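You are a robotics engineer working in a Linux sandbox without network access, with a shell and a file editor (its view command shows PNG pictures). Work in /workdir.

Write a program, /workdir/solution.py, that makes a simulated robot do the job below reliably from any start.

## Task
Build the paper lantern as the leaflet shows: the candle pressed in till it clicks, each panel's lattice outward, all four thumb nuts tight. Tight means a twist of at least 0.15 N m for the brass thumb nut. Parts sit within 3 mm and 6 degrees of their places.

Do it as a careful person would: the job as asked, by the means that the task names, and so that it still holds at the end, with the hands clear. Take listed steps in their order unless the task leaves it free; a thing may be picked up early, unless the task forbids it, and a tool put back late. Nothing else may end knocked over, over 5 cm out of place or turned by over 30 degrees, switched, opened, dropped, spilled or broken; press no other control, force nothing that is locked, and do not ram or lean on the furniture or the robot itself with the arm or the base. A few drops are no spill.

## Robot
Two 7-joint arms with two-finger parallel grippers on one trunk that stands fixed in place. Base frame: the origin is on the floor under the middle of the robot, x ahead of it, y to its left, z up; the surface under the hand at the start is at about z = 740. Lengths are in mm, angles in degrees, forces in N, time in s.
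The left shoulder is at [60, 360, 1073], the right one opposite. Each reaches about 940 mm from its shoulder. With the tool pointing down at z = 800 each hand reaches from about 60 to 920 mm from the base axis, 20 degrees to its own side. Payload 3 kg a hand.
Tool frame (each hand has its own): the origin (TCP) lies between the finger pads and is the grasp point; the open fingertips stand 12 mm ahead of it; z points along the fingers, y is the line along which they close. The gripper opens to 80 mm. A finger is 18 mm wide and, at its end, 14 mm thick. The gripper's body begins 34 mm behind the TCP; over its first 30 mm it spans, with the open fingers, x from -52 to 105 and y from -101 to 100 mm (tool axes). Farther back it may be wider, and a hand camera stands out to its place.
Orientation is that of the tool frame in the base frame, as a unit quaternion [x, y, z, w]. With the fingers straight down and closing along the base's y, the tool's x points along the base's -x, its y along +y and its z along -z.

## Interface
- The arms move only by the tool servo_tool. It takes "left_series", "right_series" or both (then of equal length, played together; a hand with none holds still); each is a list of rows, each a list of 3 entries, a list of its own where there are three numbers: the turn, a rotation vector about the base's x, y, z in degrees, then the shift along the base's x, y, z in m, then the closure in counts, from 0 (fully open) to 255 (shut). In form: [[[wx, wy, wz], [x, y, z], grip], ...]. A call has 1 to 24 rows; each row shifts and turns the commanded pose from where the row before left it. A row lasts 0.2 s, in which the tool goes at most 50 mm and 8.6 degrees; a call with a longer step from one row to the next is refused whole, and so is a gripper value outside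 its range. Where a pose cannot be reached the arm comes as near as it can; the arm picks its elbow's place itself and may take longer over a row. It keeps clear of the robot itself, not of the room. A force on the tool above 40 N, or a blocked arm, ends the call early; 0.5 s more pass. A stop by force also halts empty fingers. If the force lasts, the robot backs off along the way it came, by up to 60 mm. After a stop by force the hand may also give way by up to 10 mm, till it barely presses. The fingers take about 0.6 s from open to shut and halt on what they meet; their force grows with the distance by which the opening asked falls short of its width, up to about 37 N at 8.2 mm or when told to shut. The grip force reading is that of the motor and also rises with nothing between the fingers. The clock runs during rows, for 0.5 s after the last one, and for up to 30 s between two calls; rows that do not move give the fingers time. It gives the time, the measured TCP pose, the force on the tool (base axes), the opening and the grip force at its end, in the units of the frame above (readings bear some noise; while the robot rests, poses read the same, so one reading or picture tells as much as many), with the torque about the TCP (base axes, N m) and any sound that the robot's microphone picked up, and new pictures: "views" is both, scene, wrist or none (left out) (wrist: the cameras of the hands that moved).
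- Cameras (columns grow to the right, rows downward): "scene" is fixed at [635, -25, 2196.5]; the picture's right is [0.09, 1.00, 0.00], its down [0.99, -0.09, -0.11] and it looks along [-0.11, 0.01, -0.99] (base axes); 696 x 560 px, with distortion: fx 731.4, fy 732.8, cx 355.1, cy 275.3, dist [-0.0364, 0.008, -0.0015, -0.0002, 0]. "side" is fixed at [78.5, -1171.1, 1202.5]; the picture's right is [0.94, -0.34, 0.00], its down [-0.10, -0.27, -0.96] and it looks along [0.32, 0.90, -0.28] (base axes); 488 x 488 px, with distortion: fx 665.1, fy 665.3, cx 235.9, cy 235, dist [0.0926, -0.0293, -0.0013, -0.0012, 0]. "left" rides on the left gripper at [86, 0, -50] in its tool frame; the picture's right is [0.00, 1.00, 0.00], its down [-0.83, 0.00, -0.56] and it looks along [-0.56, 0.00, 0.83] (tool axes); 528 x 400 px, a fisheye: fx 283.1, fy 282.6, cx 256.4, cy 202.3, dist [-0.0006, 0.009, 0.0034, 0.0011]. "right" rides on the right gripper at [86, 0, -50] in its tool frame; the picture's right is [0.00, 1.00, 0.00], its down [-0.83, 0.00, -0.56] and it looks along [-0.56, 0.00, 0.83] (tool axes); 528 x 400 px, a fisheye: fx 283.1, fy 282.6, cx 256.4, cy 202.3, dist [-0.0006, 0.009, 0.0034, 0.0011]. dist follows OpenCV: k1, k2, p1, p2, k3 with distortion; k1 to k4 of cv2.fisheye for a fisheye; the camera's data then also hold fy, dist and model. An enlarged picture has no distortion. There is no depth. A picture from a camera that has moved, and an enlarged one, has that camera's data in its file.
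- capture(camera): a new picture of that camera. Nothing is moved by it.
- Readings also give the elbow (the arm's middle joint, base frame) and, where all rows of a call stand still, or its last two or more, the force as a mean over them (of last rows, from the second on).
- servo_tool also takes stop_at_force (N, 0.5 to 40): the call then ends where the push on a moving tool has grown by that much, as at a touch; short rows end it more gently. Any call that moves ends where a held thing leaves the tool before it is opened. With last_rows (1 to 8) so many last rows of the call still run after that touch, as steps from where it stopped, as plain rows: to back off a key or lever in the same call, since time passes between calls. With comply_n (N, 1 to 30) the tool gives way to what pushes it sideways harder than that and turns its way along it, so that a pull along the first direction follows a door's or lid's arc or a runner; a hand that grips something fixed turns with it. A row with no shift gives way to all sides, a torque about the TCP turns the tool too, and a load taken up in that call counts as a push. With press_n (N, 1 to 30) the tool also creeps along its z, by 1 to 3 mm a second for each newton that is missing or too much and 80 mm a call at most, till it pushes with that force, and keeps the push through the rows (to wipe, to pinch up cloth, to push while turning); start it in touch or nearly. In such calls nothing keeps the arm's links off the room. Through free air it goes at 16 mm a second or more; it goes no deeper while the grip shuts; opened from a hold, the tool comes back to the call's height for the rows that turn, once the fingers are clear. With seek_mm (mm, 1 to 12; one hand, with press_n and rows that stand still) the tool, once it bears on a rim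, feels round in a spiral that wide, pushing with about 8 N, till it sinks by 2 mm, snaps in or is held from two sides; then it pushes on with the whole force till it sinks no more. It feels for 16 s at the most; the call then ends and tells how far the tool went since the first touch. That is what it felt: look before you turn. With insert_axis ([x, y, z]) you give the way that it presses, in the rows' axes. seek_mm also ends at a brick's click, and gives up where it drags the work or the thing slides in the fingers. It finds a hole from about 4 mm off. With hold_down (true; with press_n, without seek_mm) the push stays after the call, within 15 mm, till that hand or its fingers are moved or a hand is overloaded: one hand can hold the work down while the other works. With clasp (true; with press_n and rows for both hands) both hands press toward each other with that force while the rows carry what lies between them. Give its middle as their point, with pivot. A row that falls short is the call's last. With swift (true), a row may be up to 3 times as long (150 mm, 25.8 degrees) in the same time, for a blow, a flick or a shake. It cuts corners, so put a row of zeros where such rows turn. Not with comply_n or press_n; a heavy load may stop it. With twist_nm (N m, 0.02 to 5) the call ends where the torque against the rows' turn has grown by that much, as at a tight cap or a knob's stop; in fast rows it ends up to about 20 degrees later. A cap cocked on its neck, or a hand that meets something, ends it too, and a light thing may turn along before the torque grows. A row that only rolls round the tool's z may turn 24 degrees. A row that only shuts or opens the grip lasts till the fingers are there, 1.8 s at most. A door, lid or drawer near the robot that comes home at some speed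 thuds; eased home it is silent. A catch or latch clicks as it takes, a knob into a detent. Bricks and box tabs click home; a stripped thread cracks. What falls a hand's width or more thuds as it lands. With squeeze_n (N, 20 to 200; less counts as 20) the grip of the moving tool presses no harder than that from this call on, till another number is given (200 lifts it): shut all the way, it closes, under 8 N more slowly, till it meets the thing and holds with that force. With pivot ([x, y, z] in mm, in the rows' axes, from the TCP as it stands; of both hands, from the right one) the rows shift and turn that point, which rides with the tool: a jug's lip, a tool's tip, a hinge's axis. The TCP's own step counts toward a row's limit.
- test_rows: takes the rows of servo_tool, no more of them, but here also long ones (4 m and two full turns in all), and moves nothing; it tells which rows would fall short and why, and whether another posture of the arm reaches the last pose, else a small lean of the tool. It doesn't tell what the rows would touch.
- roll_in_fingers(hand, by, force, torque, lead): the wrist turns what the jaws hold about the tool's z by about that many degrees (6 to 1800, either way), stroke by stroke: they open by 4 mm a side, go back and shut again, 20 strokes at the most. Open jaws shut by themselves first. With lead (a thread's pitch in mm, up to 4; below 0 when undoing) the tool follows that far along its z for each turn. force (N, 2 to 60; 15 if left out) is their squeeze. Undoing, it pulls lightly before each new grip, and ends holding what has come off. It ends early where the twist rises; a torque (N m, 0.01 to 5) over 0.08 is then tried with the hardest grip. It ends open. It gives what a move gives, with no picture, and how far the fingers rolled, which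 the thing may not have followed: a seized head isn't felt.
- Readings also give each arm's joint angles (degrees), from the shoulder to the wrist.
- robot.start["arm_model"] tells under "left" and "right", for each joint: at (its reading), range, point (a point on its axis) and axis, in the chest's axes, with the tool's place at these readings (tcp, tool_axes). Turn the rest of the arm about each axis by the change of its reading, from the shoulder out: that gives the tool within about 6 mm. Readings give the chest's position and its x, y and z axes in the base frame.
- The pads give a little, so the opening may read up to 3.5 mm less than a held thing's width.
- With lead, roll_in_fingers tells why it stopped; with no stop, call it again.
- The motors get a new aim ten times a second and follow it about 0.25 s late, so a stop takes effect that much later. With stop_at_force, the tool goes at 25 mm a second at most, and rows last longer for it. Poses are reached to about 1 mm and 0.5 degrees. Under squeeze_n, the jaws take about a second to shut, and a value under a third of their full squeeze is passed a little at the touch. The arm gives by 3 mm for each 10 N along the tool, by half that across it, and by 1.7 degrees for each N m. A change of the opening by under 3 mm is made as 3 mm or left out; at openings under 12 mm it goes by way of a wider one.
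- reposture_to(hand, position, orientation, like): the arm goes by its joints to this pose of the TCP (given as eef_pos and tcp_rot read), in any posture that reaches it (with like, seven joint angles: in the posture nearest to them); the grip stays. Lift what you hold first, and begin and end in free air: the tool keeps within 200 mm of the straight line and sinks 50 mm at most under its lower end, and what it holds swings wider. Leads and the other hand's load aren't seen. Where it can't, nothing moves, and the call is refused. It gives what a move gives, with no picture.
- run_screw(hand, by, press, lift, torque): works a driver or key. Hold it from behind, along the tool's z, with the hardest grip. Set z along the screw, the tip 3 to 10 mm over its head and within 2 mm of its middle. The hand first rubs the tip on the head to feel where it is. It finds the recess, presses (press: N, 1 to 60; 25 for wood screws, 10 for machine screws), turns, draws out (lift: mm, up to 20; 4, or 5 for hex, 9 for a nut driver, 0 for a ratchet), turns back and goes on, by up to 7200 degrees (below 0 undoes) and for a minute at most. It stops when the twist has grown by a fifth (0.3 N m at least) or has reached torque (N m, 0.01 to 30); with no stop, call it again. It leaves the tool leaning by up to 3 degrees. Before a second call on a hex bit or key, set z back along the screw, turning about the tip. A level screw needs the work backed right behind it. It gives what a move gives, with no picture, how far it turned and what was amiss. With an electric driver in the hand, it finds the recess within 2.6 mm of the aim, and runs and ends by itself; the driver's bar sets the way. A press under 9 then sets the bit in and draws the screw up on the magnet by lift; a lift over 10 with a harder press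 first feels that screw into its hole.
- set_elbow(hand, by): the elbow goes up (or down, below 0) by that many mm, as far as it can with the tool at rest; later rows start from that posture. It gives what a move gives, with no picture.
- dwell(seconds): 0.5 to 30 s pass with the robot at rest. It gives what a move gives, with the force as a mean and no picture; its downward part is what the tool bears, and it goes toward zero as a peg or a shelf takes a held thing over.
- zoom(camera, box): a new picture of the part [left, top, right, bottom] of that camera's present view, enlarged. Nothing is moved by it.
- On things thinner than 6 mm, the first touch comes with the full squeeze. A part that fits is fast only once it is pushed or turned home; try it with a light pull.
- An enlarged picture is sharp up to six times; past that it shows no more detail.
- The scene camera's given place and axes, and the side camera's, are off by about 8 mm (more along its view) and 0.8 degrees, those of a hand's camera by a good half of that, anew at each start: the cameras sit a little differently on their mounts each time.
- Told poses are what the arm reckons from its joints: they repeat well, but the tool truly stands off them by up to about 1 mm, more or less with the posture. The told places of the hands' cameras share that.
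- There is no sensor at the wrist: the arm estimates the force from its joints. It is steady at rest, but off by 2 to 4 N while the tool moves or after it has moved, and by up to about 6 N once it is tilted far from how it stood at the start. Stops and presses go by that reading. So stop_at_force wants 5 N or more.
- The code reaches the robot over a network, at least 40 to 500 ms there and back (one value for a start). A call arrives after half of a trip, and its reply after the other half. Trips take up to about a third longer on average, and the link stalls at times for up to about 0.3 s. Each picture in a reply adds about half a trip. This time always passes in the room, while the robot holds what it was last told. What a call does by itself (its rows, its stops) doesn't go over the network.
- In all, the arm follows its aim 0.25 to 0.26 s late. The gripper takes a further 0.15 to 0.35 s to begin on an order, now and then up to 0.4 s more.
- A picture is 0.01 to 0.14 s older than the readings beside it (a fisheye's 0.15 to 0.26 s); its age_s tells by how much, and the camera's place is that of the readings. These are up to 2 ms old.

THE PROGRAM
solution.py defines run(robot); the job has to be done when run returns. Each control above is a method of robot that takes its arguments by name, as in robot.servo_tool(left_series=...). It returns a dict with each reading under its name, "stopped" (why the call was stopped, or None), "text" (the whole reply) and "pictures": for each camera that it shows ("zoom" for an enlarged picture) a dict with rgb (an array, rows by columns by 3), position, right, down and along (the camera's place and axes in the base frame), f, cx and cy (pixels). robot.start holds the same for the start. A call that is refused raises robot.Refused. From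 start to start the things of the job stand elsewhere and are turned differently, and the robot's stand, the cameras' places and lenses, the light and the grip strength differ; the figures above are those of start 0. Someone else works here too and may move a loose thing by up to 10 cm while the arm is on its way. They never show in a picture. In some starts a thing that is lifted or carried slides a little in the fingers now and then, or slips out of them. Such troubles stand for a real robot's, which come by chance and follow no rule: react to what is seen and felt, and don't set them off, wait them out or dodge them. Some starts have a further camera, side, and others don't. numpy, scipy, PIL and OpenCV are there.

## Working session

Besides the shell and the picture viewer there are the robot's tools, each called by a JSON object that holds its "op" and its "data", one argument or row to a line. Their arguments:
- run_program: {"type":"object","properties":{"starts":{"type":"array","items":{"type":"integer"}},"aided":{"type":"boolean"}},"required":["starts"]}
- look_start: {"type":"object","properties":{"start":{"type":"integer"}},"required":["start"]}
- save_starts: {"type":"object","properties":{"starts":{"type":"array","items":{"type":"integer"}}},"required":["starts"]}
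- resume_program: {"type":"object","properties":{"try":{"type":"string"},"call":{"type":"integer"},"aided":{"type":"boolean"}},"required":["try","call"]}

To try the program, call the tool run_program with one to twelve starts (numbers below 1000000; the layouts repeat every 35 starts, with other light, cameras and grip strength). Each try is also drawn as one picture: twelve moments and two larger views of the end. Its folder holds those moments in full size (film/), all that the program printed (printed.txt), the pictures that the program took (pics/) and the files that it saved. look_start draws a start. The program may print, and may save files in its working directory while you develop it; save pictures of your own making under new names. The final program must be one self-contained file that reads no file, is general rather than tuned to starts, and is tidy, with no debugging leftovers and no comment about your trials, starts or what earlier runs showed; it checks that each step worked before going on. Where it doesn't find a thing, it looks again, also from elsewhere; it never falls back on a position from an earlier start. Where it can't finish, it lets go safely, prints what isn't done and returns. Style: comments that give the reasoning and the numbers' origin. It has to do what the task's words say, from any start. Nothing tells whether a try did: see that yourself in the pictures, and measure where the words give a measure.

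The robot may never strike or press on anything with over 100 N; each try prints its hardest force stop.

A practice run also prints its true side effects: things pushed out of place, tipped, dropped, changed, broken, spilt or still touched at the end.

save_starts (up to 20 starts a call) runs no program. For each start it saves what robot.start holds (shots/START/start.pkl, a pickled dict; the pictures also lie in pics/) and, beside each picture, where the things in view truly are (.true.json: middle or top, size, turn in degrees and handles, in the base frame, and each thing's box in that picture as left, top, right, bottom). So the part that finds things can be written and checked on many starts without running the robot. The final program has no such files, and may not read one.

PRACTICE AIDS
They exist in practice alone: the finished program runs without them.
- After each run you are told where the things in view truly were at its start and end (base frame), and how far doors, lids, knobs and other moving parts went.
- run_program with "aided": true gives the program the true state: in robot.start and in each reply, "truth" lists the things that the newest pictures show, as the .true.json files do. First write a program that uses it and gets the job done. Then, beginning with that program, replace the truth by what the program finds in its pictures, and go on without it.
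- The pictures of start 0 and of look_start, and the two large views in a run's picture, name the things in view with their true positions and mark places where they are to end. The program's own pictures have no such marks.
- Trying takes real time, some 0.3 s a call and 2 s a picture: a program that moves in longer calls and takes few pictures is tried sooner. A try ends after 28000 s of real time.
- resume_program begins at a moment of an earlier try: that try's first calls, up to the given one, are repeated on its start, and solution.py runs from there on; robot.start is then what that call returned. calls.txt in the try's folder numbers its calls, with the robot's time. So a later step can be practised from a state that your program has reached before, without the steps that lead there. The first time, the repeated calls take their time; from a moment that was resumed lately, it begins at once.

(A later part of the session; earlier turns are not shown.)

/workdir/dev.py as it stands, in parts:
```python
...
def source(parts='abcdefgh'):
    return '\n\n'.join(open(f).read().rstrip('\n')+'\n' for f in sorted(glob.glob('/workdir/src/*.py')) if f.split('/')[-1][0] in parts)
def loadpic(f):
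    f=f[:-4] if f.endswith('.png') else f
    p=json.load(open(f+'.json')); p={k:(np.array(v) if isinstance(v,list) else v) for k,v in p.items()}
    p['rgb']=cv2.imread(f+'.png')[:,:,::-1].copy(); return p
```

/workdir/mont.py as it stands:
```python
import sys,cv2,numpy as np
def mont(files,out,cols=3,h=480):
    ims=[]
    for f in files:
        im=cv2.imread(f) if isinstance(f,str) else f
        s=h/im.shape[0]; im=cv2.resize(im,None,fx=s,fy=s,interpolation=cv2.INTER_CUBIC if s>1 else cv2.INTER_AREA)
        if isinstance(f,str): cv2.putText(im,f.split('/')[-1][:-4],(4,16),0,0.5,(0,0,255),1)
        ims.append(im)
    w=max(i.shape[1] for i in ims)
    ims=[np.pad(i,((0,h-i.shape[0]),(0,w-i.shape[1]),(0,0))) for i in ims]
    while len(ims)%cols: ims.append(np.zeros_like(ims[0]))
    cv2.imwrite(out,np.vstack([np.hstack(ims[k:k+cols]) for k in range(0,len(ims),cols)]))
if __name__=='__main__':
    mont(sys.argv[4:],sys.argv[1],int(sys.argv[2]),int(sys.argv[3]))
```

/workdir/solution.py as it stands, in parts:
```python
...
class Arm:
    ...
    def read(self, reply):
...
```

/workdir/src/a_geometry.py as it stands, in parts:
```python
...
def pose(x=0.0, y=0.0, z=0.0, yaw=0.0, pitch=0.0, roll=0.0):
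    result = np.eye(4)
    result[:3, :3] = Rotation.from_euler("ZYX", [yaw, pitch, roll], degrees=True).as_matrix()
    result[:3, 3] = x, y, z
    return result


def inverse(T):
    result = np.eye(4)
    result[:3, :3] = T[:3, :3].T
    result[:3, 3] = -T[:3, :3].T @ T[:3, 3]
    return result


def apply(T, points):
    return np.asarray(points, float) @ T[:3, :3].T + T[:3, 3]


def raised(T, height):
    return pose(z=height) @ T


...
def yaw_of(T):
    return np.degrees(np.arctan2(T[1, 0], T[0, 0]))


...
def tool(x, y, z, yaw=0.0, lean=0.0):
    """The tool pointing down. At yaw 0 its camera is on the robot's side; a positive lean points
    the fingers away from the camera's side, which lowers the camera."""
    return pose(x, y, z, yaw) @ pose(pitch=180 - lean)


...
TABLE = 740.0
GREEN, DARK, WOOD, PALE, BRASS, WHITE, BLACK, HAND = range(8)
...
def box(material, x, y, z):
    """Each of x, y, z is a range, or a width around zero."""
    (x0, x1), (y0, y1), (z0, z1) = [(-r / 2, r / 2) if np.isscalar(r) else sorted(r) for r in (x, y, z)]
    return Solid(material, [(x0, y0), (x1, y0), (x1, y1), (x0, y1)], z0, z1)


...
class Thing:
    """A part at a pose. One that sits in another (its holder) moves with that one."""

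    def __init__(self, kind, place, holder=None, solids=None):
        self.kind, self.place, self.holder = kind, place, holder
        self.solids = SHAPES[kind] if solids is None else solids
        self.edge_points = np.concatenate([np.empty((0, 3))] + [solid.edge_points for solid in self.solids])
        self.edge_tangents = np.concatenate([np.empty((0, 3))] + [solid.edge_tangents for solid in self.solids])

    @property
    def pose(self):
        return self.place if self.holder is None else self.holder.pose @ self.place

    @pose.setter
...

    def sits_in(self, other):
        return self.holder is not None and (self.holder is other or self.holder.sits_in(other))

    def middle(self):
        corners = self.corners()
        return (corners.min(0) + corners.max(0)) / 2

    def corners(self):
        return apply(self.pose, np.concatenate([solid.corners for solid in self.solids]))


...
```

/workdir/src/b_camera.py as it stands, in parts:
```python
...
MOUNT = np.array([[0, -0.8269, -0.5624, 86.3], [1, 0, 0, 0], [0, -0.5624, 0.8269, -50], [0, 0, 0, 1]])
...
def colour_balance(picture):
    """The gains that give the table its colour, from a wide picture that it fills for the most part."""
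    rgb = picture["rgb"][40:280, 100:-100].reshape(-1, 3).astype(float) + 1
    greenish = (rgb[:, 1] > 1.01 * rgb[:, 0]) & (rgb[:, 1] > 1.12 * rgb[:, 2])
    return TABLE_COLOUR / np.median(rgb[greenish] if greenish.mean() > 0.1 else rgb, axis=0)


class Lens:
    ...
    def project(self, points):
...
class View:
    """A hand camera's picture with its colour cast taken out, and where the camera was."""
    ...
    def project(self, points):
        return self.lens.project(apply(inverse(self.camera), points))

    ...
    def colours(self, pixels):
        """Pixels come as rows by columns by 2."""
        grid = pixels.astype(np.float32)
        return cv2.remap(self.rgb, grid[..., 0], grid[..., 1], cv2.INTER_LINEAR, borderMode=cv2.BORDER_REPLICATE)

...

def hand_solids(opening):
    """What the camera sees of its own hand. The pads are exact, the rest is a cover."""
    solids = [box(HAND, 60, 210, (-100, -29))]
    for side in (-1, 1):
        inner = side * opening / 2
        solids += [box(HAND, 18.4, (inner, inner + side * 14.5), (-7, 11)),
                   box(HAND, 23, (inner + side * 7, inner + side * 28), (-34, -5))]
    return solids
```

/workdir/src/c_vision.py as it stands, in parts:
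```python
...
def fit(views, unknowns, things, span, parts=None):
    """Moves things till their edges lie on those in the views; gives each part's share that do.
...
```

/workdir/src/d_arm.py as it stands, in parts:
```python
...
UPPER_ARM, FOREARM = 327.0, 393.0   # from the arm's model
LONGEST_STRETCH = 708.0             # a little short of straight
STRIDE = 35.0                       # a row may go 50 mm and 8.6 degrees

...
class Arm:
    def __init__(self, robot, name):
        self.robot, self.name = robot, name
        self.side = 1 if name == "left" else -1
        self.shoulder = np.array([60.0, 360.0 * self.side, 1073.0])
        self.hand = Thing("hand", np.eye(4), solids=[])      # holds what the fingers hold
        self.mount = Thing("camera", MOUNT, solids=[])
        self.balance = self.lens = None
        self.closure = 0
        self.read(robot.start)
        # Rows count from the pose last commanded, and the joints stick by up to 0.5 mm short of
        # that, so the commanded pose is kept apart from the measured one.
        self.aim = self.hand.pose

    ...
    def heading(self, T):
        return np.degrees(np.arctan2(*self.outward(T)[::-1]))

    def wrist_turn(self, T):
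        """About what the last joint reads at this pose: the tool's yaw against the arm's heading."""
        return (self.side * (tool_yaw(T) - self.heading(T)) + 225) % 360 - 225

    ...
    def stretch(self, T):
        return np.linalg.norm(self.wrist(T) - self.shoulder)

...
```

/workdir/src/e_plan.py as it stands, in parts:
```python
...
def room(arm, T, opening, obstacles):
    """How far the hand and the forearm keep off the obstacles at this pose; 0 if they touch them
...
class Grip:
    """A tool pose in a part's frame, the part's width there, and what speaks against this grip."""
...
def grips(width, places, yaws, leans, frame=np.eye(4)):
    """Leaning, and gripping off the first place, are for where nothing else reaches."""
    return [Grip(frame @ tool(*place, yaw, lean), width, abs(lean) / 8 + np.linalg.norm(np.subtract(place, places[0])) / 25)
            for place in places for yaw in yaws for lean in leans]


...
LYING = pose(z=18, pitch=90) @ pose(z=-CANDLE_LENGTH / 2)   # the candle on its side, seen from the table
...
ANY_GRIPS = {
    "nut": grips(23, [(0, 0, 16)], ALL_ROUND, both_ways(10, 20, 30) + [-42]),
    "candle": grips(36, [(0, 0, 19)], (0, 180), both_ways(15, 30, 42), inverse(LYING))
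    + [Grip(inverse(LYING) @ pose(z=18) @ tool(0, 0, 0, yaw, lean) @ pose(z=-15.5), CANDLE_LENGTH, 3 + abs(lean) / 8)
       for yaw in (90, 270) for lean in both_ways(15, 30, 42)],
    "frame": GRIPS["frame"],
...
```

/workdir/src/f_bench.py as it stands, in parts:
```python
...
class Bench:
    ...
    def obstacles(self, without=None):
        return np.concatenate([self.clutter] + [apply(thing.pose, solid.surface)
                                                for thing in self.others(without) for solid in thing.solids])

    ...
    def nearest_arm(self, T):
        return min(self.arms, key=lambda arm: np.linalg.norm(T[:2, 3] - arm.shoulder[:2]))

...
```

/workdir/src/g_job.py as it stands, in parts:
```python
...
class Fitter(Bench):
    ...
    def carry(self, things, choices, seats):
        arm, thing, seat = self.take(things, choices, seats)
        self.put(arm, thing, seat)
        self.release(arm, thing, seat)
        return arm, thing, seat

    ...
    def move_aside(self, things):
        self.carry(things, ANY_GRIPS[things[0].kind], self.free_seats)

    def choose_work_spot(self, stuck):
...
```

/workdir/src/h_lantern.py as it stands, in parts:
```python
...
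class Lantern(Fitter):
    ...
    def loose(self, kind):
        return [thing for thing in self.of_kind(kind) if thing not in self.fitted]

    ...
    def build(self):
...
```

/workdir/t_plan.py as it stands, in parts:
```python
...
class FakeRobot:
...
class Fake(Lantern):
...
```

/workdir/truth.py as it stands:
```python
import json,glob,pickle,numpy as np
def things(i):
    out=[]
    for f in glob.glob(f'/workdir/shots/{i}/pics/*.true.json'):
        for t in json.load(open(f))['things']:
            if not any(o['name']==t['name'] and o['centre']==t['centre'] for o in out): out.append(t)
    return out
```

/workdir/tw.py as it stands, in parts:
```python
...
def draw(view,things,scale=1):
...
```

```bash
cd /workdir; cat e10.py; cat dev.py; cat t_plan.py; cat tw.py
```

```text
def run(robot):
    import warnings; np.set_printoptions(precision=1,suppress=True)
    A=[Arm(robot,'right'),Arm(robot,'left')]
    for a in A:
        a.move(raised(a.aim,1120-a.aim[2,3])); a.move(tool(400,560*a.side,1120))
    for a in A:
        a.move(tool(480,400*a.side,1100,lean=-40)); a.rest(); a.look()
        for o in (70,20):
            a.open_to(o); a.rest()
            a.zoom(apply(a.hand.pose,[(x,y,z) for x in(-10,10) for y in (-o/2-16,o/2+16) for z in(-8,13)]),4); print(a.name,a.opening,end='; ')
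        a.move(tool(400,560*a.side,1120))
    if robot.start['left_eef_pos'][0]!=627.2: return
    a=A[0]
    for z,yaw,lean in ((756,0,0),(756,0,30),(756,180,-30),(756,180,-42),(756,180,-55),(756,-150,-42),(890,0,0),(890,0,40),(890,180,-40)):
        lo,hi=700,1000
        for k in range(7):
            d=(lo+hi)/2; T=pose(60,-360,0,14)@tool(d,0,z,yaw,lean)
            way=a.across(a.aim,pose(60,-360,0,14)@tool(650,0,z+100,yaw,lean),np.zeros(2)); way+=line(way[-1],T)
            if a.would_follow(way): lo=d; S=a.stretch(T)
            else: hi=d
        print('\n',z,yaw,lean,round(lo),'stretch',round(S),end='')
import glob,json,pickle,sys,cv2,numpy as np
def source(parts='abcdefgh'):
    return '\n\n'.join(open(f).read().rstrip('\n')+'\n' for f in sorted(glob.glob('/workdir/src/*.py')) if f.split('/')[-1][0] in parts)
def loadpic(f):
    f=f[:-4] if f.endswith('.png') else f
    p=json.load(open(f+'.json')); p={k:(np.array(v) if isinstance(v,list) else v) for k,v in p.items()}
    p['rgb']=cv2.imread(f+'.png')[:,:,::-1].copy(); return p
# offline planner test: motion and vision stubbed
from tw import *
import time,sys
class FakeRobot:
    def __init__(s,i): s.start=pickle.load(open(f'shots/{i}/start.pkl','rb'))
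    def test_rows(s,**k): return {}
class Fake(Lantern):
    def survey(s):
        W=tworld(s.i); s.things=W; s.base=s.of_kind('base')[0]
        for k in('post','panel'):
            for t in s.of_kind(k): t.hand_to(s.of_kind(k+' stand')[0])
        s.table=(GRID[...,0]>s.edge)&(np.abs(GRID[...,1])<720)
        for a in s.arms: a.aim=tool(400,560*a.side,1120)
    def go(s,arm,goal):
        load=s.load(arm); grip=None if load is None else inverse(load.place)
        way=route(arm,arm.aim,goal,arm.opening,s.obstacles(arm.hand),load,grip)
        if way is None: raise Setback('no way')
        arm.aim=goal; arm.hand.pose=goal; s.top=max(T[2,3] for T in way)
    def take(s,things,choices,seats):
        arm,thing,s.grip,seat=s.plan(things,choices,seats); grip=s.grip.place
        arm.opening=s.grip.opening; arm.closure=int(255*(1-arm.opening/80))
        s.go(arm,arm.pulled_in(raised(thing.pose@grip,HOVER[thing.kind])))
        T=thing.pose@grip; ob=s.obstacles(thing); E=seat.pose@grip
        s.log+=f' {arm.name[0]}:{thing.kind}{"" if seat.holder else "*"}'+(f'/{tilt_of(pose(pitch=180)@T):.0f}' if T[2,2]>-.999 else '')
        if s.grip.width==55: s.log+='ends'
        r=min(column_room(arm,T,arm.opening,ob),column_room(arm,E,arm.opening,ob))
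        if r<2.9 and thing.kind not in('base',): s.log+=f'(r{r:.1f})'
        arm.hand.pose=T; h=s.lift(thing); thing.hand_to(arm.hand); arm.aim=arm.hand.pose=raised(T,h); arm.opening=s.grip.width; arm.closure=255
        return arm,thing,seat
    def put(s,arm,thing,seat):
        if thing.kind=='panel': s.show_to_camera(arm,thing,seat)
        s.go(arm,raised(seat.pose@inverse(thing.place),seat.heights(thing.kind)[0])); arm.aim=arm.hand.pose=seat.pose@inverse(thing.place)
        if thing.kind=='base': s.log+=f'[{seat.pose[0,3]:.0f},{seat.pose[1,3]:.0f},top{s.top:.0f}]'
    def gauge_load(s,*a): return True
    def release(s,arm,thing,seat):
        thing.hand_to(seat.holder); thing.pose=seat.pose; arm.opening=s.grip.opening; arm.aim=arm.hand.pose=arm.pulled_in(raised(arm.aim,HOVER[thing.kind]))
    def inspect(s,*a): return True
    def calibrate(s,arm): pass
    def look_over(s,arm,thing,judge,lookouts): s.go(arm,arm.lookout(thing.middle(),*lookouts[0])); return 0
    def press_candle(s,arm,c): s.fitted.append(c)
    def sort_out_panels(s): s.panels_known=True
    def recover(s): raise Setback('stop')
    def fit_nut(s):
        places = [pose(PITCH * i, PITCH * j, NUT_SEAT, yaw) for i, j in CORNERS for yaw in (0, 120, 240)]
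        arm,nut,seat=s.fit_part('nut',places)
        if arm: s.release(arm,nut,seat); s.fitted.append(nut)
for i in map(int,sys.argv[2:] if __name__=="__main__" else []):
    f=Fake(FakeRobot(i)); f.i=i; f.log=''; f.edge=int(sys.argv[1]); t=time.time()
    try: f.build()
    except Setback as e: f.log+=' FAIL'
    print(i,f.log.replace('r:','').replace('l:panel','P').replace('post','p').replace('nut','n'),f'{time.time()-t:.0f}s',flush=True)
from dev import *
exec(source())
from truth import things as _things
def tworld(i):
    W=[]; T=_things(i); 
    for t in T:
        x,y,z=t['centre']; n=t['name']; a=t['yaw']
        if n=='lantern base': W.append(Thing('base',pose(x,y,740,a)))
        if n=='lantern top frame': W.append(Thing('frame',pose(x,y,740,a)))
        if n=='brass thumb nut': W.append(Thing('nut',pose(x,y,740,a)))
        if n=='lantern post': W.append(Thing('post',pose(x,y,768,a)))
        if n=='paper panel': W.append(Thing('panel',pose(x,y,748,a)))
        if n=='candle': W.append(Thing('candle',pose(x,y,758,a+180)@pose(pitch=90)@pose(z=-27.5)))
    for k,n,m in (('post stand','lantern post',0),('panel stand','paper panel',0)):
        P=[t for t in T if t['name']==n]; c=np.mean([t['centre'] for t in P],0)
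        W.append(Thing(k,pose(c[0],c[1],740,P[0]['yaw'])))
    return W
def draw(view,things,scale=1):
    im=np.clip(view.rgb,0,255).astype(np.uint8)[:,:,::-1].copy()
    if scale!=1: im=cv2.resize(im,None,fx=scale,fy=scale,interpolation=cv2.INTER_CUBIC)
    for t in things:
        T=t.pose; P=apply(T,np.concatenate([s.edge_points for s in t.solids])); G=np.concatenate([s.edge_tangents for s in t.solids])@T[:3,:3].T
        e=find_edges(view,P,G,things,0.8)
        if e is None: continue
        uv=(view.project(P[e[0]])+.5)*scale-.5
        for (u,v),w in zip(uv,e[4]): cv2.circle(im,(int(round(u)),int(round(v))),0 if scale*view.lens.focal[0]<700 else 1,(255,255,0) if w>0 else (255,0,255),-1)
    return im
def mkgroup(kind):
    t=Thing(kind,pose(600,0,740)); g=[t]
    if kind=='post stand': g+=[Thing('post',pose(30*i,30*j,28),t) for i,j in CORNERS]
    if kind=='panel stand': g+=[Thing('panel',pose(0,y,8),t) for y in(-60,-20,20,60)]
    if kind=='candle': t.pose=pose(600,0,758,pitch=90)
    return g
```

```bash
cd /workdir; sed -i 's/a\.rest()/a.follow([a.aim]*2)/g' e10.py; python3 -c "
from dev import source
open('solution.py','w').write(source('abcd')+'\n\n'+open('e10.py').read())"
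```

```text
(no output)
```

{"op": "run_program", "data": {
  "starts": [0,5]
}}

```text
start 0: the program ran to its end; ended at 50 s after 87 calls; force stops 0; side effects: none; picture: runs/024_start0/film.png
truly, at the start (base frame, mm): lantern base middle [503.0, -68.0, 760.0], turned 88.0 degrees; lantern post middle [644.0, -164.0, 835.0], turned 16.0 degrees; paper panel middle [642.0, 225.0, 812.0], turned -100.0 degrees; lantern post middle [660.0, -221.0, 835.0], turned -74.0 degrees; paper panel middle [686.0, 217.0, 812.0], turned -100.0 degrees; lantern post middle [718.0, -205.0, 835.0], turned 106.0 degrees; paper panel middle [721.0, 211.0, 812.0], turned -100.0 degrees; lantern post middle [701.0, -147.0, 835.0], turned -164.0 degrees; paper panel middle [764.0, 204.0, 812.0], turned -100.0 degrees; lantern top frame middle [440.0, 354.0, 747.0], turned -92.0 degrees; candle middle [461.0, -413.0, 758.0], turned -143.0 degrees; brass thumb nut middle [752.0, 6.0, 748.0], turned -92.0 degrees; brass thumb nut middle [545.0, -182.0, 748.0], turned -176.0 degrees; brass thumb nut middle [671.0, -336.0, 748.0], turned -168.0 degrees; brass thumb nut middle [697.0, -45.0, 748.0], turned 90.0 degrees; panel stand middle [703.0, 214.0, 753.0], turned -100.0 degrees
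truly, at the end (base frame, mm): lantern base middle [503.0, -68.0, 760.0], turned 88.0 degrees; lantern post middle [644.0, -164.0, 835.0], turned 16.0 degrees; paper panel middle [642.0, 225.0, 812.0], turned -100.0 degrees; lantern post middle [660.0, -221.0, 835.0], turned -74.0 degrees; paper panel middle [686.0, 217.0, 812.0], turned -100.0 degrees; lantern post middle [718.0, -205.0, 835.0], turned 106.0 degrees; paper panel middle [721.0, 211.0, 812.0], turned -100.0 degrees; lantern post middle [701.0, -147.0, 835.0], turned -164.0 degrees; paper panel middle [764.0, 204.0, 812.0], turned -100.0 degrees; lantern top frame middle [440.0, 354.0, 747.0], turned -92.0 degrees; candle middle [461.0, -413.0, 758.0], turned -143.0 degrees; brass thumb nut middle [752.0, 6.0, 748.0], turned -92.0 degrees; brass thumb nut middle [545.0, -182.0, 748.0], turned -176.0 degrees; brass thumb nut middle [671.0, -336.0, 748.0], turned -168.0 degrees; brass thumb nut middle [697.0, -45.0, 748.0], turned 90.0 degrees
right 70.1; right 20.3; left 70.1; left 20.2; 
 756 0 0 801 stretch 721
 756 0 30 876 stretch 719
 756 180 -30 876 stretch 719
 756 180 -42 888 stretch 719
 756 180 -55 883 stretch 716
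 756 -150 -42 866 stretch 706
 890 0 0 808 stretch 720
 890 0 40 916 stretch 720
 890 180 -40 916 stretch 720

start 5: the program ran to its end; ended at 35 s after 24 calls; force stops 0; side effects: none; picture: runs/024_start5/film.png
truly, at the start (base frame, mm): lantern base middle [723.0, -10.0, 760.0], turned -176.0 degrees; lantern post middle [728.0, -172.0, 835.0], turned 11.0 degrees; paper panel middle [646.0, 167.0, 812.0], turned -88.0 degrees; lantern post middle [740.0, -230.0, 835.0], turned -79.0 degrees; paper panel middle [690.0, 169.0, 812.0], turned -88.0 degrees; lantern post middle [799.0, -218.0, 835.0], turned 101.0 degrees; paper panel middle [726.0, 170.0, 812.0], turned -88.0 degrees; lantern post middle [787.0, -160.0, 835.0], turned -169.0 degrees; paper panel middle [770.0, 172.0, 812.0], turned -88.0 degrees; lantern top frame middle [830.0, 365.0, 747.0], turned 85.0 degrees; candle middle [582.0, -377.0, 758.0], turned 77.0 degrees; brass thumb nut middle [838.0, 24.0, 748.0], turned 150.0 degrees; brass thumb nut middle [804.0, -364.0, 748.0], turned -28.0 degrees; brass thumb nut middle [891.0, -297.0, 748.0], turned -92.0 degrees; brass thumb nut middle [584.0, -215.0, 748.0], turned 148.0 degrees; panel stand middle [708.0, 170.0, 753.0], turned -88.0 degrees
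truly, at the end (base frame, mm): lantern base middle [723.0, -10.0, 760.0], turned -176.0 degrees; lantern post middle [728.0, -172.0, 835.0], turned 11.0 degrees; paper panel middle [646.0, 167.0, 812.0], turned -88.0 degrees; lantern post middle [740.0, -230.0, 835.0], turned -79.0 degrees; paper panel middle [690.0, 169.0, 812.0], turned -88.0 degrees; lantern post middle [799.0, -218.0, 835.0], turned 101.0 degrees; paper panel middle [726.0, 170.0, 812.0], turned -88.0 degrees; lantern post middle [787.0, -160.0, 835.0], turned -169.0 degrees; paper panel middle [770.0, 172.0, 812.0], turned -88.0 degrees; lantern top frame middle [830.0, 365.0, 747.0], turned 85.0 degrees; candle middle [582.0, -377.0, 758.0], turned 77.0 degrees; brass thumb nut middle [838.0, 24.0, 748.0], turned 150.0 degrees; brass thumb nut middle [804.0, -364.0, 748.0], turned -28.0 degrees; brass thumb nut middle [891.0, -297.0, 748.0], turned -92.0 degrees; brass thumb nut middle [584.0, -215.0, 748.0], turned 148.0 degrees
right 70.0; right 20.2; left 70.0; left 20.0;
```

```bash
cd /workdir; ls runs/024_start0/pics runs/024_start5/pics; python3 mont.py view/m.png 4 330 $(ls runs/024_start0/pics/*zoom*.png) $(ls runs/024_start5/pics/*zoom*.png)
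```

```text
runs/024_start0/pics:
000_left.json
000_left.png
000_right.json
000_right.png
000_scene.json
000_scene.png
000_side.json
000_side.png
009_right.json
009_right.png
012_zoom.json
012_zoom.png
016_zoom.json
016_zoom.png
021_left.json
021_left.png
024_zoom.json
024_zoom.png
028_zoom.json
028_zoom.png

runs/024_start5/pics:
000_left.json
000_left.png
000_right.json
000_right.png
000_scene.json
000_scene.png
000_side.json
000_side.png
009_right.json
009_right.png
012_zoom.json
012_zoom.png
016_zoom.json
016_zoom.png
021_left.json
021_left.png
024_zoom.json
024_zoom.png
028_zoom.json
028_zoom.png
```

View /workdir/view/m.png

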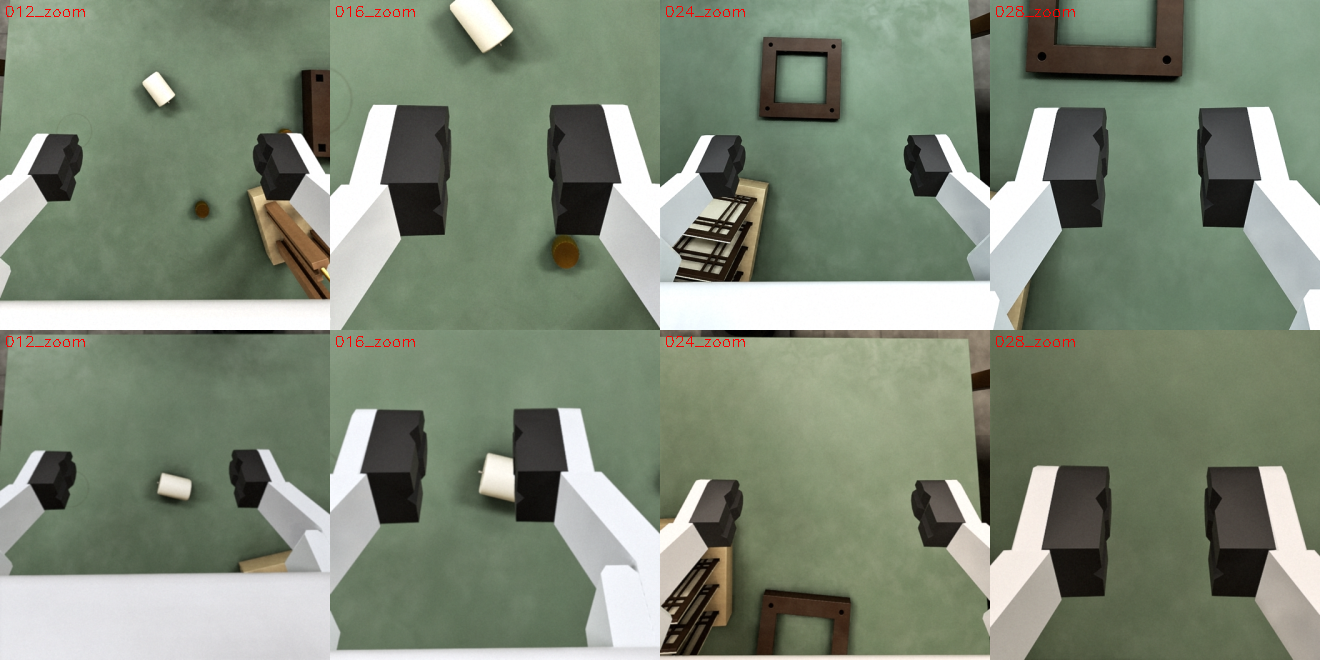

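```bash
cd /workdir; cat > t_fing.py <<'E'
from tw import *
np.set_printoptions(precision=2,suppress=True)
def fingers(o,a=9.0,t=10.3,z0=-7,z1=10.5):
    S=[]
    for s in (-1,1):
        S+=[box(BLACK,2*a,(s*(o/2+1),s*(o/2+t)),(z0,z1)),box(WHITE,2*a,(s*(o/2+t),s*(o/2+14)),(z0,z1))]
    return S
ims=[]
for st,f,o,m in ((0,'016',20.3,(-0.39,1.67,6.46,.15,.04,.1)),(0,'028',20.2,(0.43,-1.02,0.14,.13,.18,-.2))):
    p=loadpic(f'runs/024_start{st}/pics/{f}_zoom.png')
    x,y,z,r,pi,ya=m
    mount=Thing('camera',MOUNT@pose(x,y,z,ya,pi,r),solids=[])
    v=View(p,mount,np.ones(3),[])
    F=Thing('f',v.tool,solids=fingers(o))
    im=p['rgb'][:,:,::-1].copy()
    for u,w in v.project(apply(v.tool,F.edge_points)): cv2.circle(im,(int(u),int(w)),1,(0,0,255),-1)
    ims.append(im[150:600]); print(im.shape)
cv2.imwrite('view/m.png',np.vstack(ims))
E
python3 t_fing.py
```

```text
(528, 528, 3)
(528, 528, 3)
```

View /workdir/view/m.png

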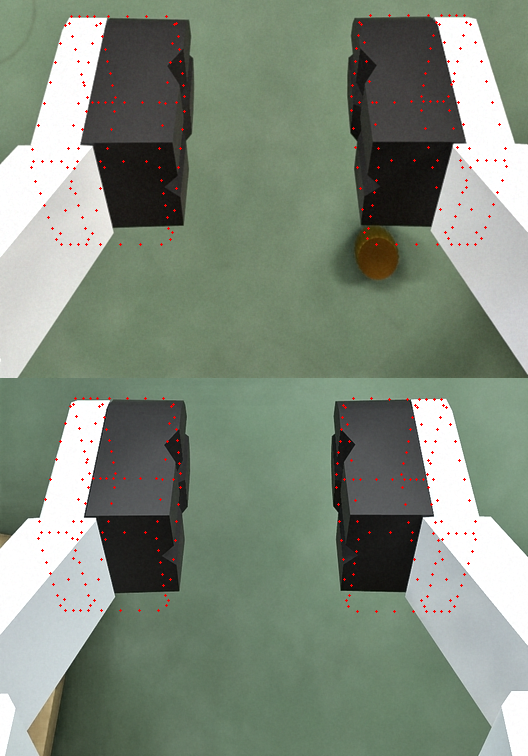

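```bash
cd /workdir; cat > t_fing.py <<'E'
from tw import *
np.set_printoptions(precision=2,suppress=True,linewidth=200)
def fingers(o,a=9.0,t=10.0,z0=-4.5,z1=10.5):
    S=[]
    for s in (-1,1):
        S+=[box(BLACK,2*a,(s*(o/2+1),s*(o/2+t)),(z0,z1)),box(WHITE,2*a,(s*(o/2+t),s*(o/2+14)),(z0,z1))]
    return S
# back-project the black/white boundary to the plane x=9
for st,f,o,m in ((0,'016',20.3,(-0.39,1.67,6.46,.15,.04,.1)),(0,'012',70.1,(-0.39,1.67,6.46,.15,.04,.1)),(0,'028',20.2,(0.43,-1.02,0.14,.13,.18,-.2)),(0,'024',70.1,(0.43,-1.02,0.14,.13,.18,-.2))):
    p=loadpic(f'runs/024_start{st}/pics/{f}_zoom.png')
    x,y,z,r,pi,ya=m
    mount=Thing('camera',MOUNT@pose(x,y,z,ya,pi,r),solids=[])
    v=View(p,mount,np.ones(3),[])
    out=[]
    for s in(-1,1):
        for z in (0,8):
            ys=np.arange(7,14,.02); P=np.c_[np.full(len(ys),9),s*(o/2+ys),np.full(len(ys),z)]
            c=v.colours(v.project(apply(v.tool,P))[None])[0].mean(1); mid=(c[:20].mean()+c.max())/2
            out.append(ys[np.argmax(c>mid)])
        zs=np.arange(14,-8,-.02); P=np.c_[np.full(len(zs),9),np.full(len(zs),s*(o/2+6)),zs]
        c=v.colours(v.project(apply(v.tool,P))[None])[0].mean(1); g=np.abs(ndimage.gaussian_filter1d(c,8,order=1))
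        out+= [zs[np.argmax(g*(zs>7))], zs[np.argmax(g*(zs<0))]]
    print(f,np.array(out))
E
python3 t_fing.py
```

```text
016 [ 9.3   9.34 10.24 -5.06 10.04 10.02 10.38 -5.02]
012 [ 9.48  9.46 10.3  -7.5  10.2  10.14 11.36 -7.78]
028 [ 9.34  9.38 10.34 -5.06  9.56  9.6  10.4  -4.9 ]
024 [ 9.3   9.28 10.24 -7.38  9.64  9.68 10.58 -7.48]
```

```bash
cd /workdir
python3 - <<'E'
import re
def sub(f,a,b,n=1):
    s=open(f).read(); assert s.count(a)>=1,(f,a); open(f,'w').write(s.replace(a,b) if n==0 else s.replace(a,b,n))
sub('src/d_arm.py','''LONGEST_STRETCH = 708.0             # a little short of straight
''','''EASY_STRETCH, FULL_STRETCH = 708.0, 716.5   # straight, they make 719
''')
sub('src/d_arm.py','''        self.closure = 0
        self.read''','''        self.closure = 0
        self.longest = EASY_STRETCH
        self.read''')
sub('src/d_arm.py','LONGEST_STRETCH','self.longest',0)
sub('src/e_plan.py','''    "candle": grips(36, [(0, 0, 19)], (0, 180), both_ways(15, 30, 42), inverse(LYING))
''','''    "candle": [Grip(inverse(LYING) @ pose(x, 0, 18, roll=roll) @ tool(0, 0, 0, yaw, lean) @ pose(z=-1 - abs(roll) / 6),
                    36, abs(lean) / 8 + abs(x) / 8 + abs(roll) / 5)
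               for x in both_ways(17) for roll in both_ways(12, 24) for yaw in (0, 180) for lean in both_ways(15, 30, 42)]
''')
sub('src/g_job.py','''        self.carry(things, ANY_GRIPS[things[0].kind], self.free_seats)
''','''        """What is out of easy reach is fetched with the arm all but straight."""
        try:
            for longest in (EASY_STRETCH, FULL_STRETCH):
                for arm in self.arms:
                    arm.longest = longest
                try:
                    return self.carry(things, ANY_GRIPS[things[0].kind], self.free_seats)
                except NoWay:
                    if longest == FULL_STRETCH:
                        raise
        finally:
            for arm in self.arms:
                arm.longest = EASY_STRETCH
''')
E
python3 t_plan.py 330 16 28 18 25
```

```text
Setback: no grip takes the nut to its place
16  l:base*/10[450,10,top895] l:candle* l:candle/45 p p p p P P P P l:frame n n l:n(r1.6) FAIL 16s
Setback: no grip takes the nut to its place
28  base*[550,-45,top830] candle* candle/45 p p p p P P P P l:frame n n n*/20 n FAIL 17s
18  l:base*[455,-145,top830] n* candle*/30 candle/45 p p p p/8 P P P P l:frame l:n l:n l:n n*/10 n 29s
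Setback: no grip takes the candle to its place
25  l:base*[455,85,top830] FAIL 1s
```

```bash
cd /workdir; cat > t_d2.py <<'E'
import sys; sys.argv=sys.argv[:1]+['330']+sys.argv[1:]
I=list(map(int,sys.argv[2:])); sys.argv=sys.argv[:2]
exec(open('t_plan.py').read())
np.set_printoptions(precision=0,suppress=True,linewidth=200)
for i in I:
    f=Fake(FakeRobot(i)); f.i=i; f.log=''; f.edge=330
    try: f.build()
    except Setback as e: pass
    kind='candle' if f.loose('candle') else 'nut'
    for t in f.loose(kind):
        print(i,kind,t.middle(),'yaw',round(yaw_of(t.pose@inverse(LYING))),[ (o.kind,o.pose[:2,3],round(yaw_of(o.pose))) for o in f.things if 'stand' in o.kind or o.kind=='base'])
        a=f.nearest_arm(t.pose); ob=f.obstacles(t); print(' dist',np.linalg.norm(t.middle()[:2]-a.shoulder[:2]),'head',a.heading(t.pose))
        R=[(a.stretch(t.pose@g.place),a.wrist_turn(t.pose@g.place),room(a,t.pose@g.place,g.opening,ob),g.width) for g in ANY_GRIPS[kind]]
        print(' by stretch',[np.array(r) for r in sorted(R)[:8]])
        print(' with room',[np.array(r) for r in sorted(R) if r[2]>0][:8])
E
python3 t_d2.py 16 28 25; python3 mont.py view/m.png 3 440 shots/16/pics/*scene.png shots/28/pics/*scene.png shots/25/pics/*scene.png
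```

```text
Setback: no grip takes the nut to its place
16 nut [ 921. -165.  748.] yaw -131 [('base', array([450.,  10.]), 138), ('post stand', array([ 787., -141.]), 6), ('panel stand', array([664., 253.]), -68)]
 dist 882.8057543990071 head 12.76111516253001
 by stretch [array([ 715., -186.,    0.,   23.]), array([ 715., -171.,    0.,   23.]), array([ 718., -201.,    0.,   23.]), array([ 719., -156.,    0.,   23.]), array([ 727., -186.,    0.,   23.]), array([727.,  -6.,   0.,  23.]), array([ 727., -216.,    0.,   23.]), array([ 727., -171.,    2.,   23.])]
 with room [array([ 727., -171.,    2.,   23.]), array([731., -21.,   2.,  23.]), array([ 740., -216.,    2.,   23.]), array([740., -36.,   2.,  23.]), array([ 745., -186.,    8.,   23.]), array([745.,  -6.,   0.,  23.]), array([ 746., -171.,   10.,   23.]), array([ 749., -201.,    7.,   23.])]
Setback: no grip takes the nut to its place
28 nut [888. -67. 748.] yaw -129 [('base', array([550., -45.]), -40), ('post stand', array([ 790., -188.]), 6), ('panel stand', array([714., 166.]), -52)]
 dist 878.3125867252501 head 19.487075687485955
 by stretch [array([ 710., -182.,    0.,   23.]), array([ 711., -167.,    0.,   23.]), array([ 712., -197.,    0.,   23.]), array([ 717., -152.,    0.,   23.]), array([ 719., -212.,    0.,   23.]), array([ 722., -182.,    0.,   23.]), array([722.,  -2.,   0.,  23.]), array([ 724., -167.,    0.,   23.])]
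 with room [array([745., 133.,   2.,  23.]), array([759., 133.,   3.,  23.]), array([763., -62.,   3.,  23.]), array([763., 118.,   3.,  23.]), array([771., -62.,  10.,  23.]), array([771., 118.,   9.,  23.]), array([776., -47.,   2.,  23.]), array([776., 133.,   2.,  23.])]
Setback: no grip takes the candle to its place
25 candle [ 840. -101.  758.] yaw 13 [('base', array([455.,  85.]), 55), ('post stand', array([ 819., -215.]), 6), ('panel stand', array([697., 184.]), -59)]
 dist 821.8765114054544 head 18.554371622005224
 by stretch [array([ 636., -175.,    0.,   36.]), array([636.,   5.,   0.,  36.]), array([ 637., -175.,    0.,   36.]), array([637.,   5.,   0.,  36.]), array([ 639., -174.,    0.,   36.]), array([639.,   6.,   0.,  36.]), array([639.,   5.,   0.,  36.]), array([ 639., -175.,    0.,   36.])]
 with room [array([748.,  96.,  29.,  55.]), array([760., -84.,  14.,  55.]), array([760.,  96.,  45.,  55.]), array([774., -84.,  38.,  55.]), array([ 871., -175.,    6.,   36.]), array([871.,   5.,   6.,  36.]), array([901.,   5.,   2.,  36.]), array([918.,   5.,   7.,  36.])]
```

View /workdir/view/m.png

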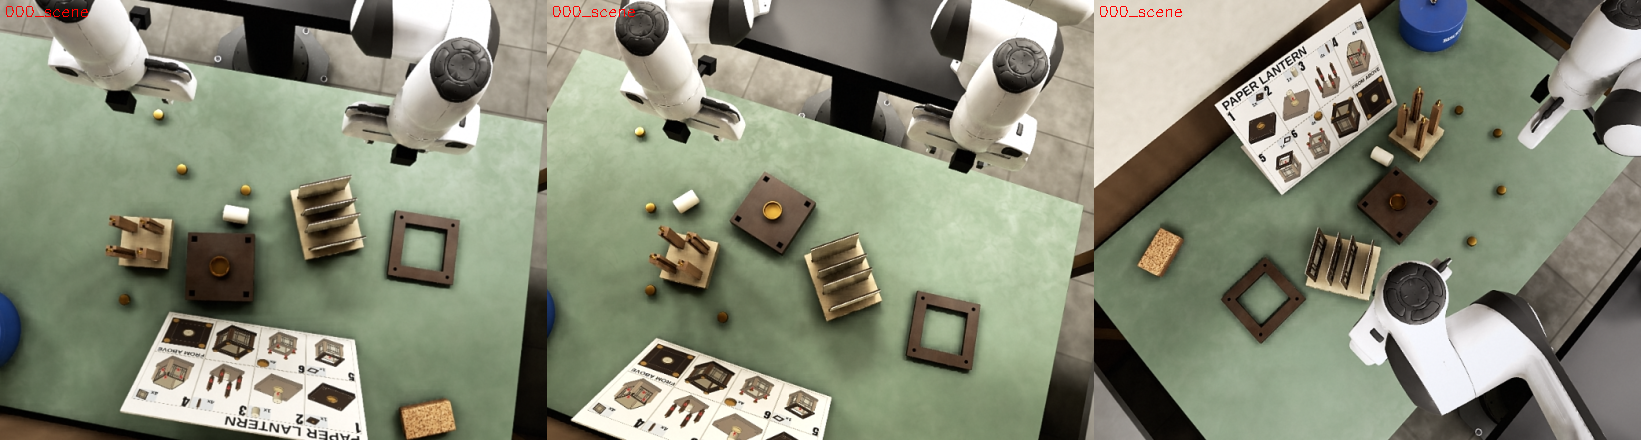

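```bash
cd /workdir
cat > ed.py <<'E'
def sub(f,a,b,n=1):
    import glob
    f=glob.glob(f'/workdir/src/{f}*.py')[0] if len(f)==1 else f
    s=open(f).read(); assert s.count(a)>=1,(f,a); assert n==0 or s.count(a)==1,('twice',f,a); open(f,'w').write(s.replace(a,b))
def cut(f,start,end,new):
    "replace from start up to (not incl.) end"
    import glob
    f=glob.glob(f'/workdir/src/{f}*.py')[0] if len(f)==1 else f
    s=open(f).read(); assert s.count(start)==1,(f,start,s.count(start)); i=s.index(start); j=len(s) if end is None else s.index(end,i+1)
    open(f,'w').write(s[:i]+new+s[j:])
E
python3 - <<'E'
from ed import *
# geometry: home
sub('a','''    """A part at a pose. One that sits in another (its holder) moves with that one."""

    def __init__(self, kind, place, holder=None, solids=None):
        self.kind, self.place, self.holder = kind, place, holder
''','''    """A part at a pose. One that sits in another (its holder) moves with that one; its home is
    the middle of its play there."""

    def __init__(self, kind, place, holder=None, solids=None):
        self.kind, self.place, self.home, self.holder = kind, place, place, holder
''')
sub('a','''    def sits_in(self, other):''','''    def settle(self):
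        """Onto the table, or home in its holder, so that the errors of many fits don't add up."""
        self.place = self.home if self.holder else raised(self.place, TABLE - self.corners()[:, 2].min())

    def turn_round(self, yaw):
        self.place, self.home = self.place @ pose(yaw=yaw), self.home @ pose(yaw=yaw)

    def sits_in(self, other):''')
cut('b','def hand_solids',None,'''def hand_solids(opening):
    """A cover for what the camera sees of its own hand."""
    solids = [box(HAND, 60, 210, (-100, -29))]
    for side in (-1, 1):
        inner = side * opening / 2
        solids += [box(HAND, 18.4, (inner, inner + side * 14.5), (-7, 11)),
                   box(HAND, 23, (inner + side * 7, inner + side * 28), (-34, -5))]
    return solids


def fingertips(opening):
    """The black pads and the white ends of the fingers behind them, as they truly are."""
    return [box(material, 18, side * (opening / 2 + np.array(depths)), (-5, 10.35))
            for side in (-1, 1) for material, depths in ((BLACK, (0.3, 9.6)), (WHITE, (9.6, 13.9)))]
''')
E
cat > t_fing.py <<'E'
from tw import *
np.set_printoptions(precision=2,suppress=True,linewidth=200)
def pp(T): return '(%.2f %.2f %.2f|%.2f %.2f %.2f)'%(*T[:3,3],*Rotation.from_matrix(T[:3,:3]).as_euler('xyz',degrees=True))
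ims=[]
for st in (0,5):
  for w,fs in (('009_right',('012','016')),('021_left',('024','028'))):
    bal=colour_balance(loadpic(f'runs/024_start{st}/pics/{w}'))
    for f,o in zip(fs,(70.1,20.2)):
        p=loadpic(f'runs/024_start{st}/pics/{f}_zoom.png')
        mount=Thing('camera',MOUNT,solids=[]); v=View(p,mount,bal,[])
        F=Thing('tips',v.tool,solids=fingertips(o))
        r=fit([v],[(mount,(4,4,4,.01,.01,.01))],[],12,[F]); print(st,f,r,pp(inverse(MOUNT)@mount.pose)); ims.append(cv2.resize(draw(v,[F])[130:400],(400,205)))
cv2.imwrite('view/m.png',np.vstack([np.hstack(ims[:4]),np.hstack(ims[4:])]))
E
python3 t_fing.py
```

```text
0 012 [0.68] (-0.69 2.09 6.23|0.00 0.00 0.00)
0 016 [0.56] (-0.77 1.59 6.90|-0.00 0.00 0.00)
0 024 [0.64] (0.81 -0.74 -0.98|-0.00 0.00 0.00)
0 028 [0.58] (0.75 -1.46 -0.62|-0.00 0.00 0.00)
5 012 [0.57] (6.07 3.88 -4.87|-0.00 -0.00 -0.00)
5 016 [0.57] (6.08 3.41 -4.73|-0.00 0.00 0.00)
5 024 [0.71] (-0.33 -4.63 5.05|0.00 -0.00 -0.00)
5 028 [0.54] (-0.48 -5.31 4.91|0.00 -0.00 -0.00)
```

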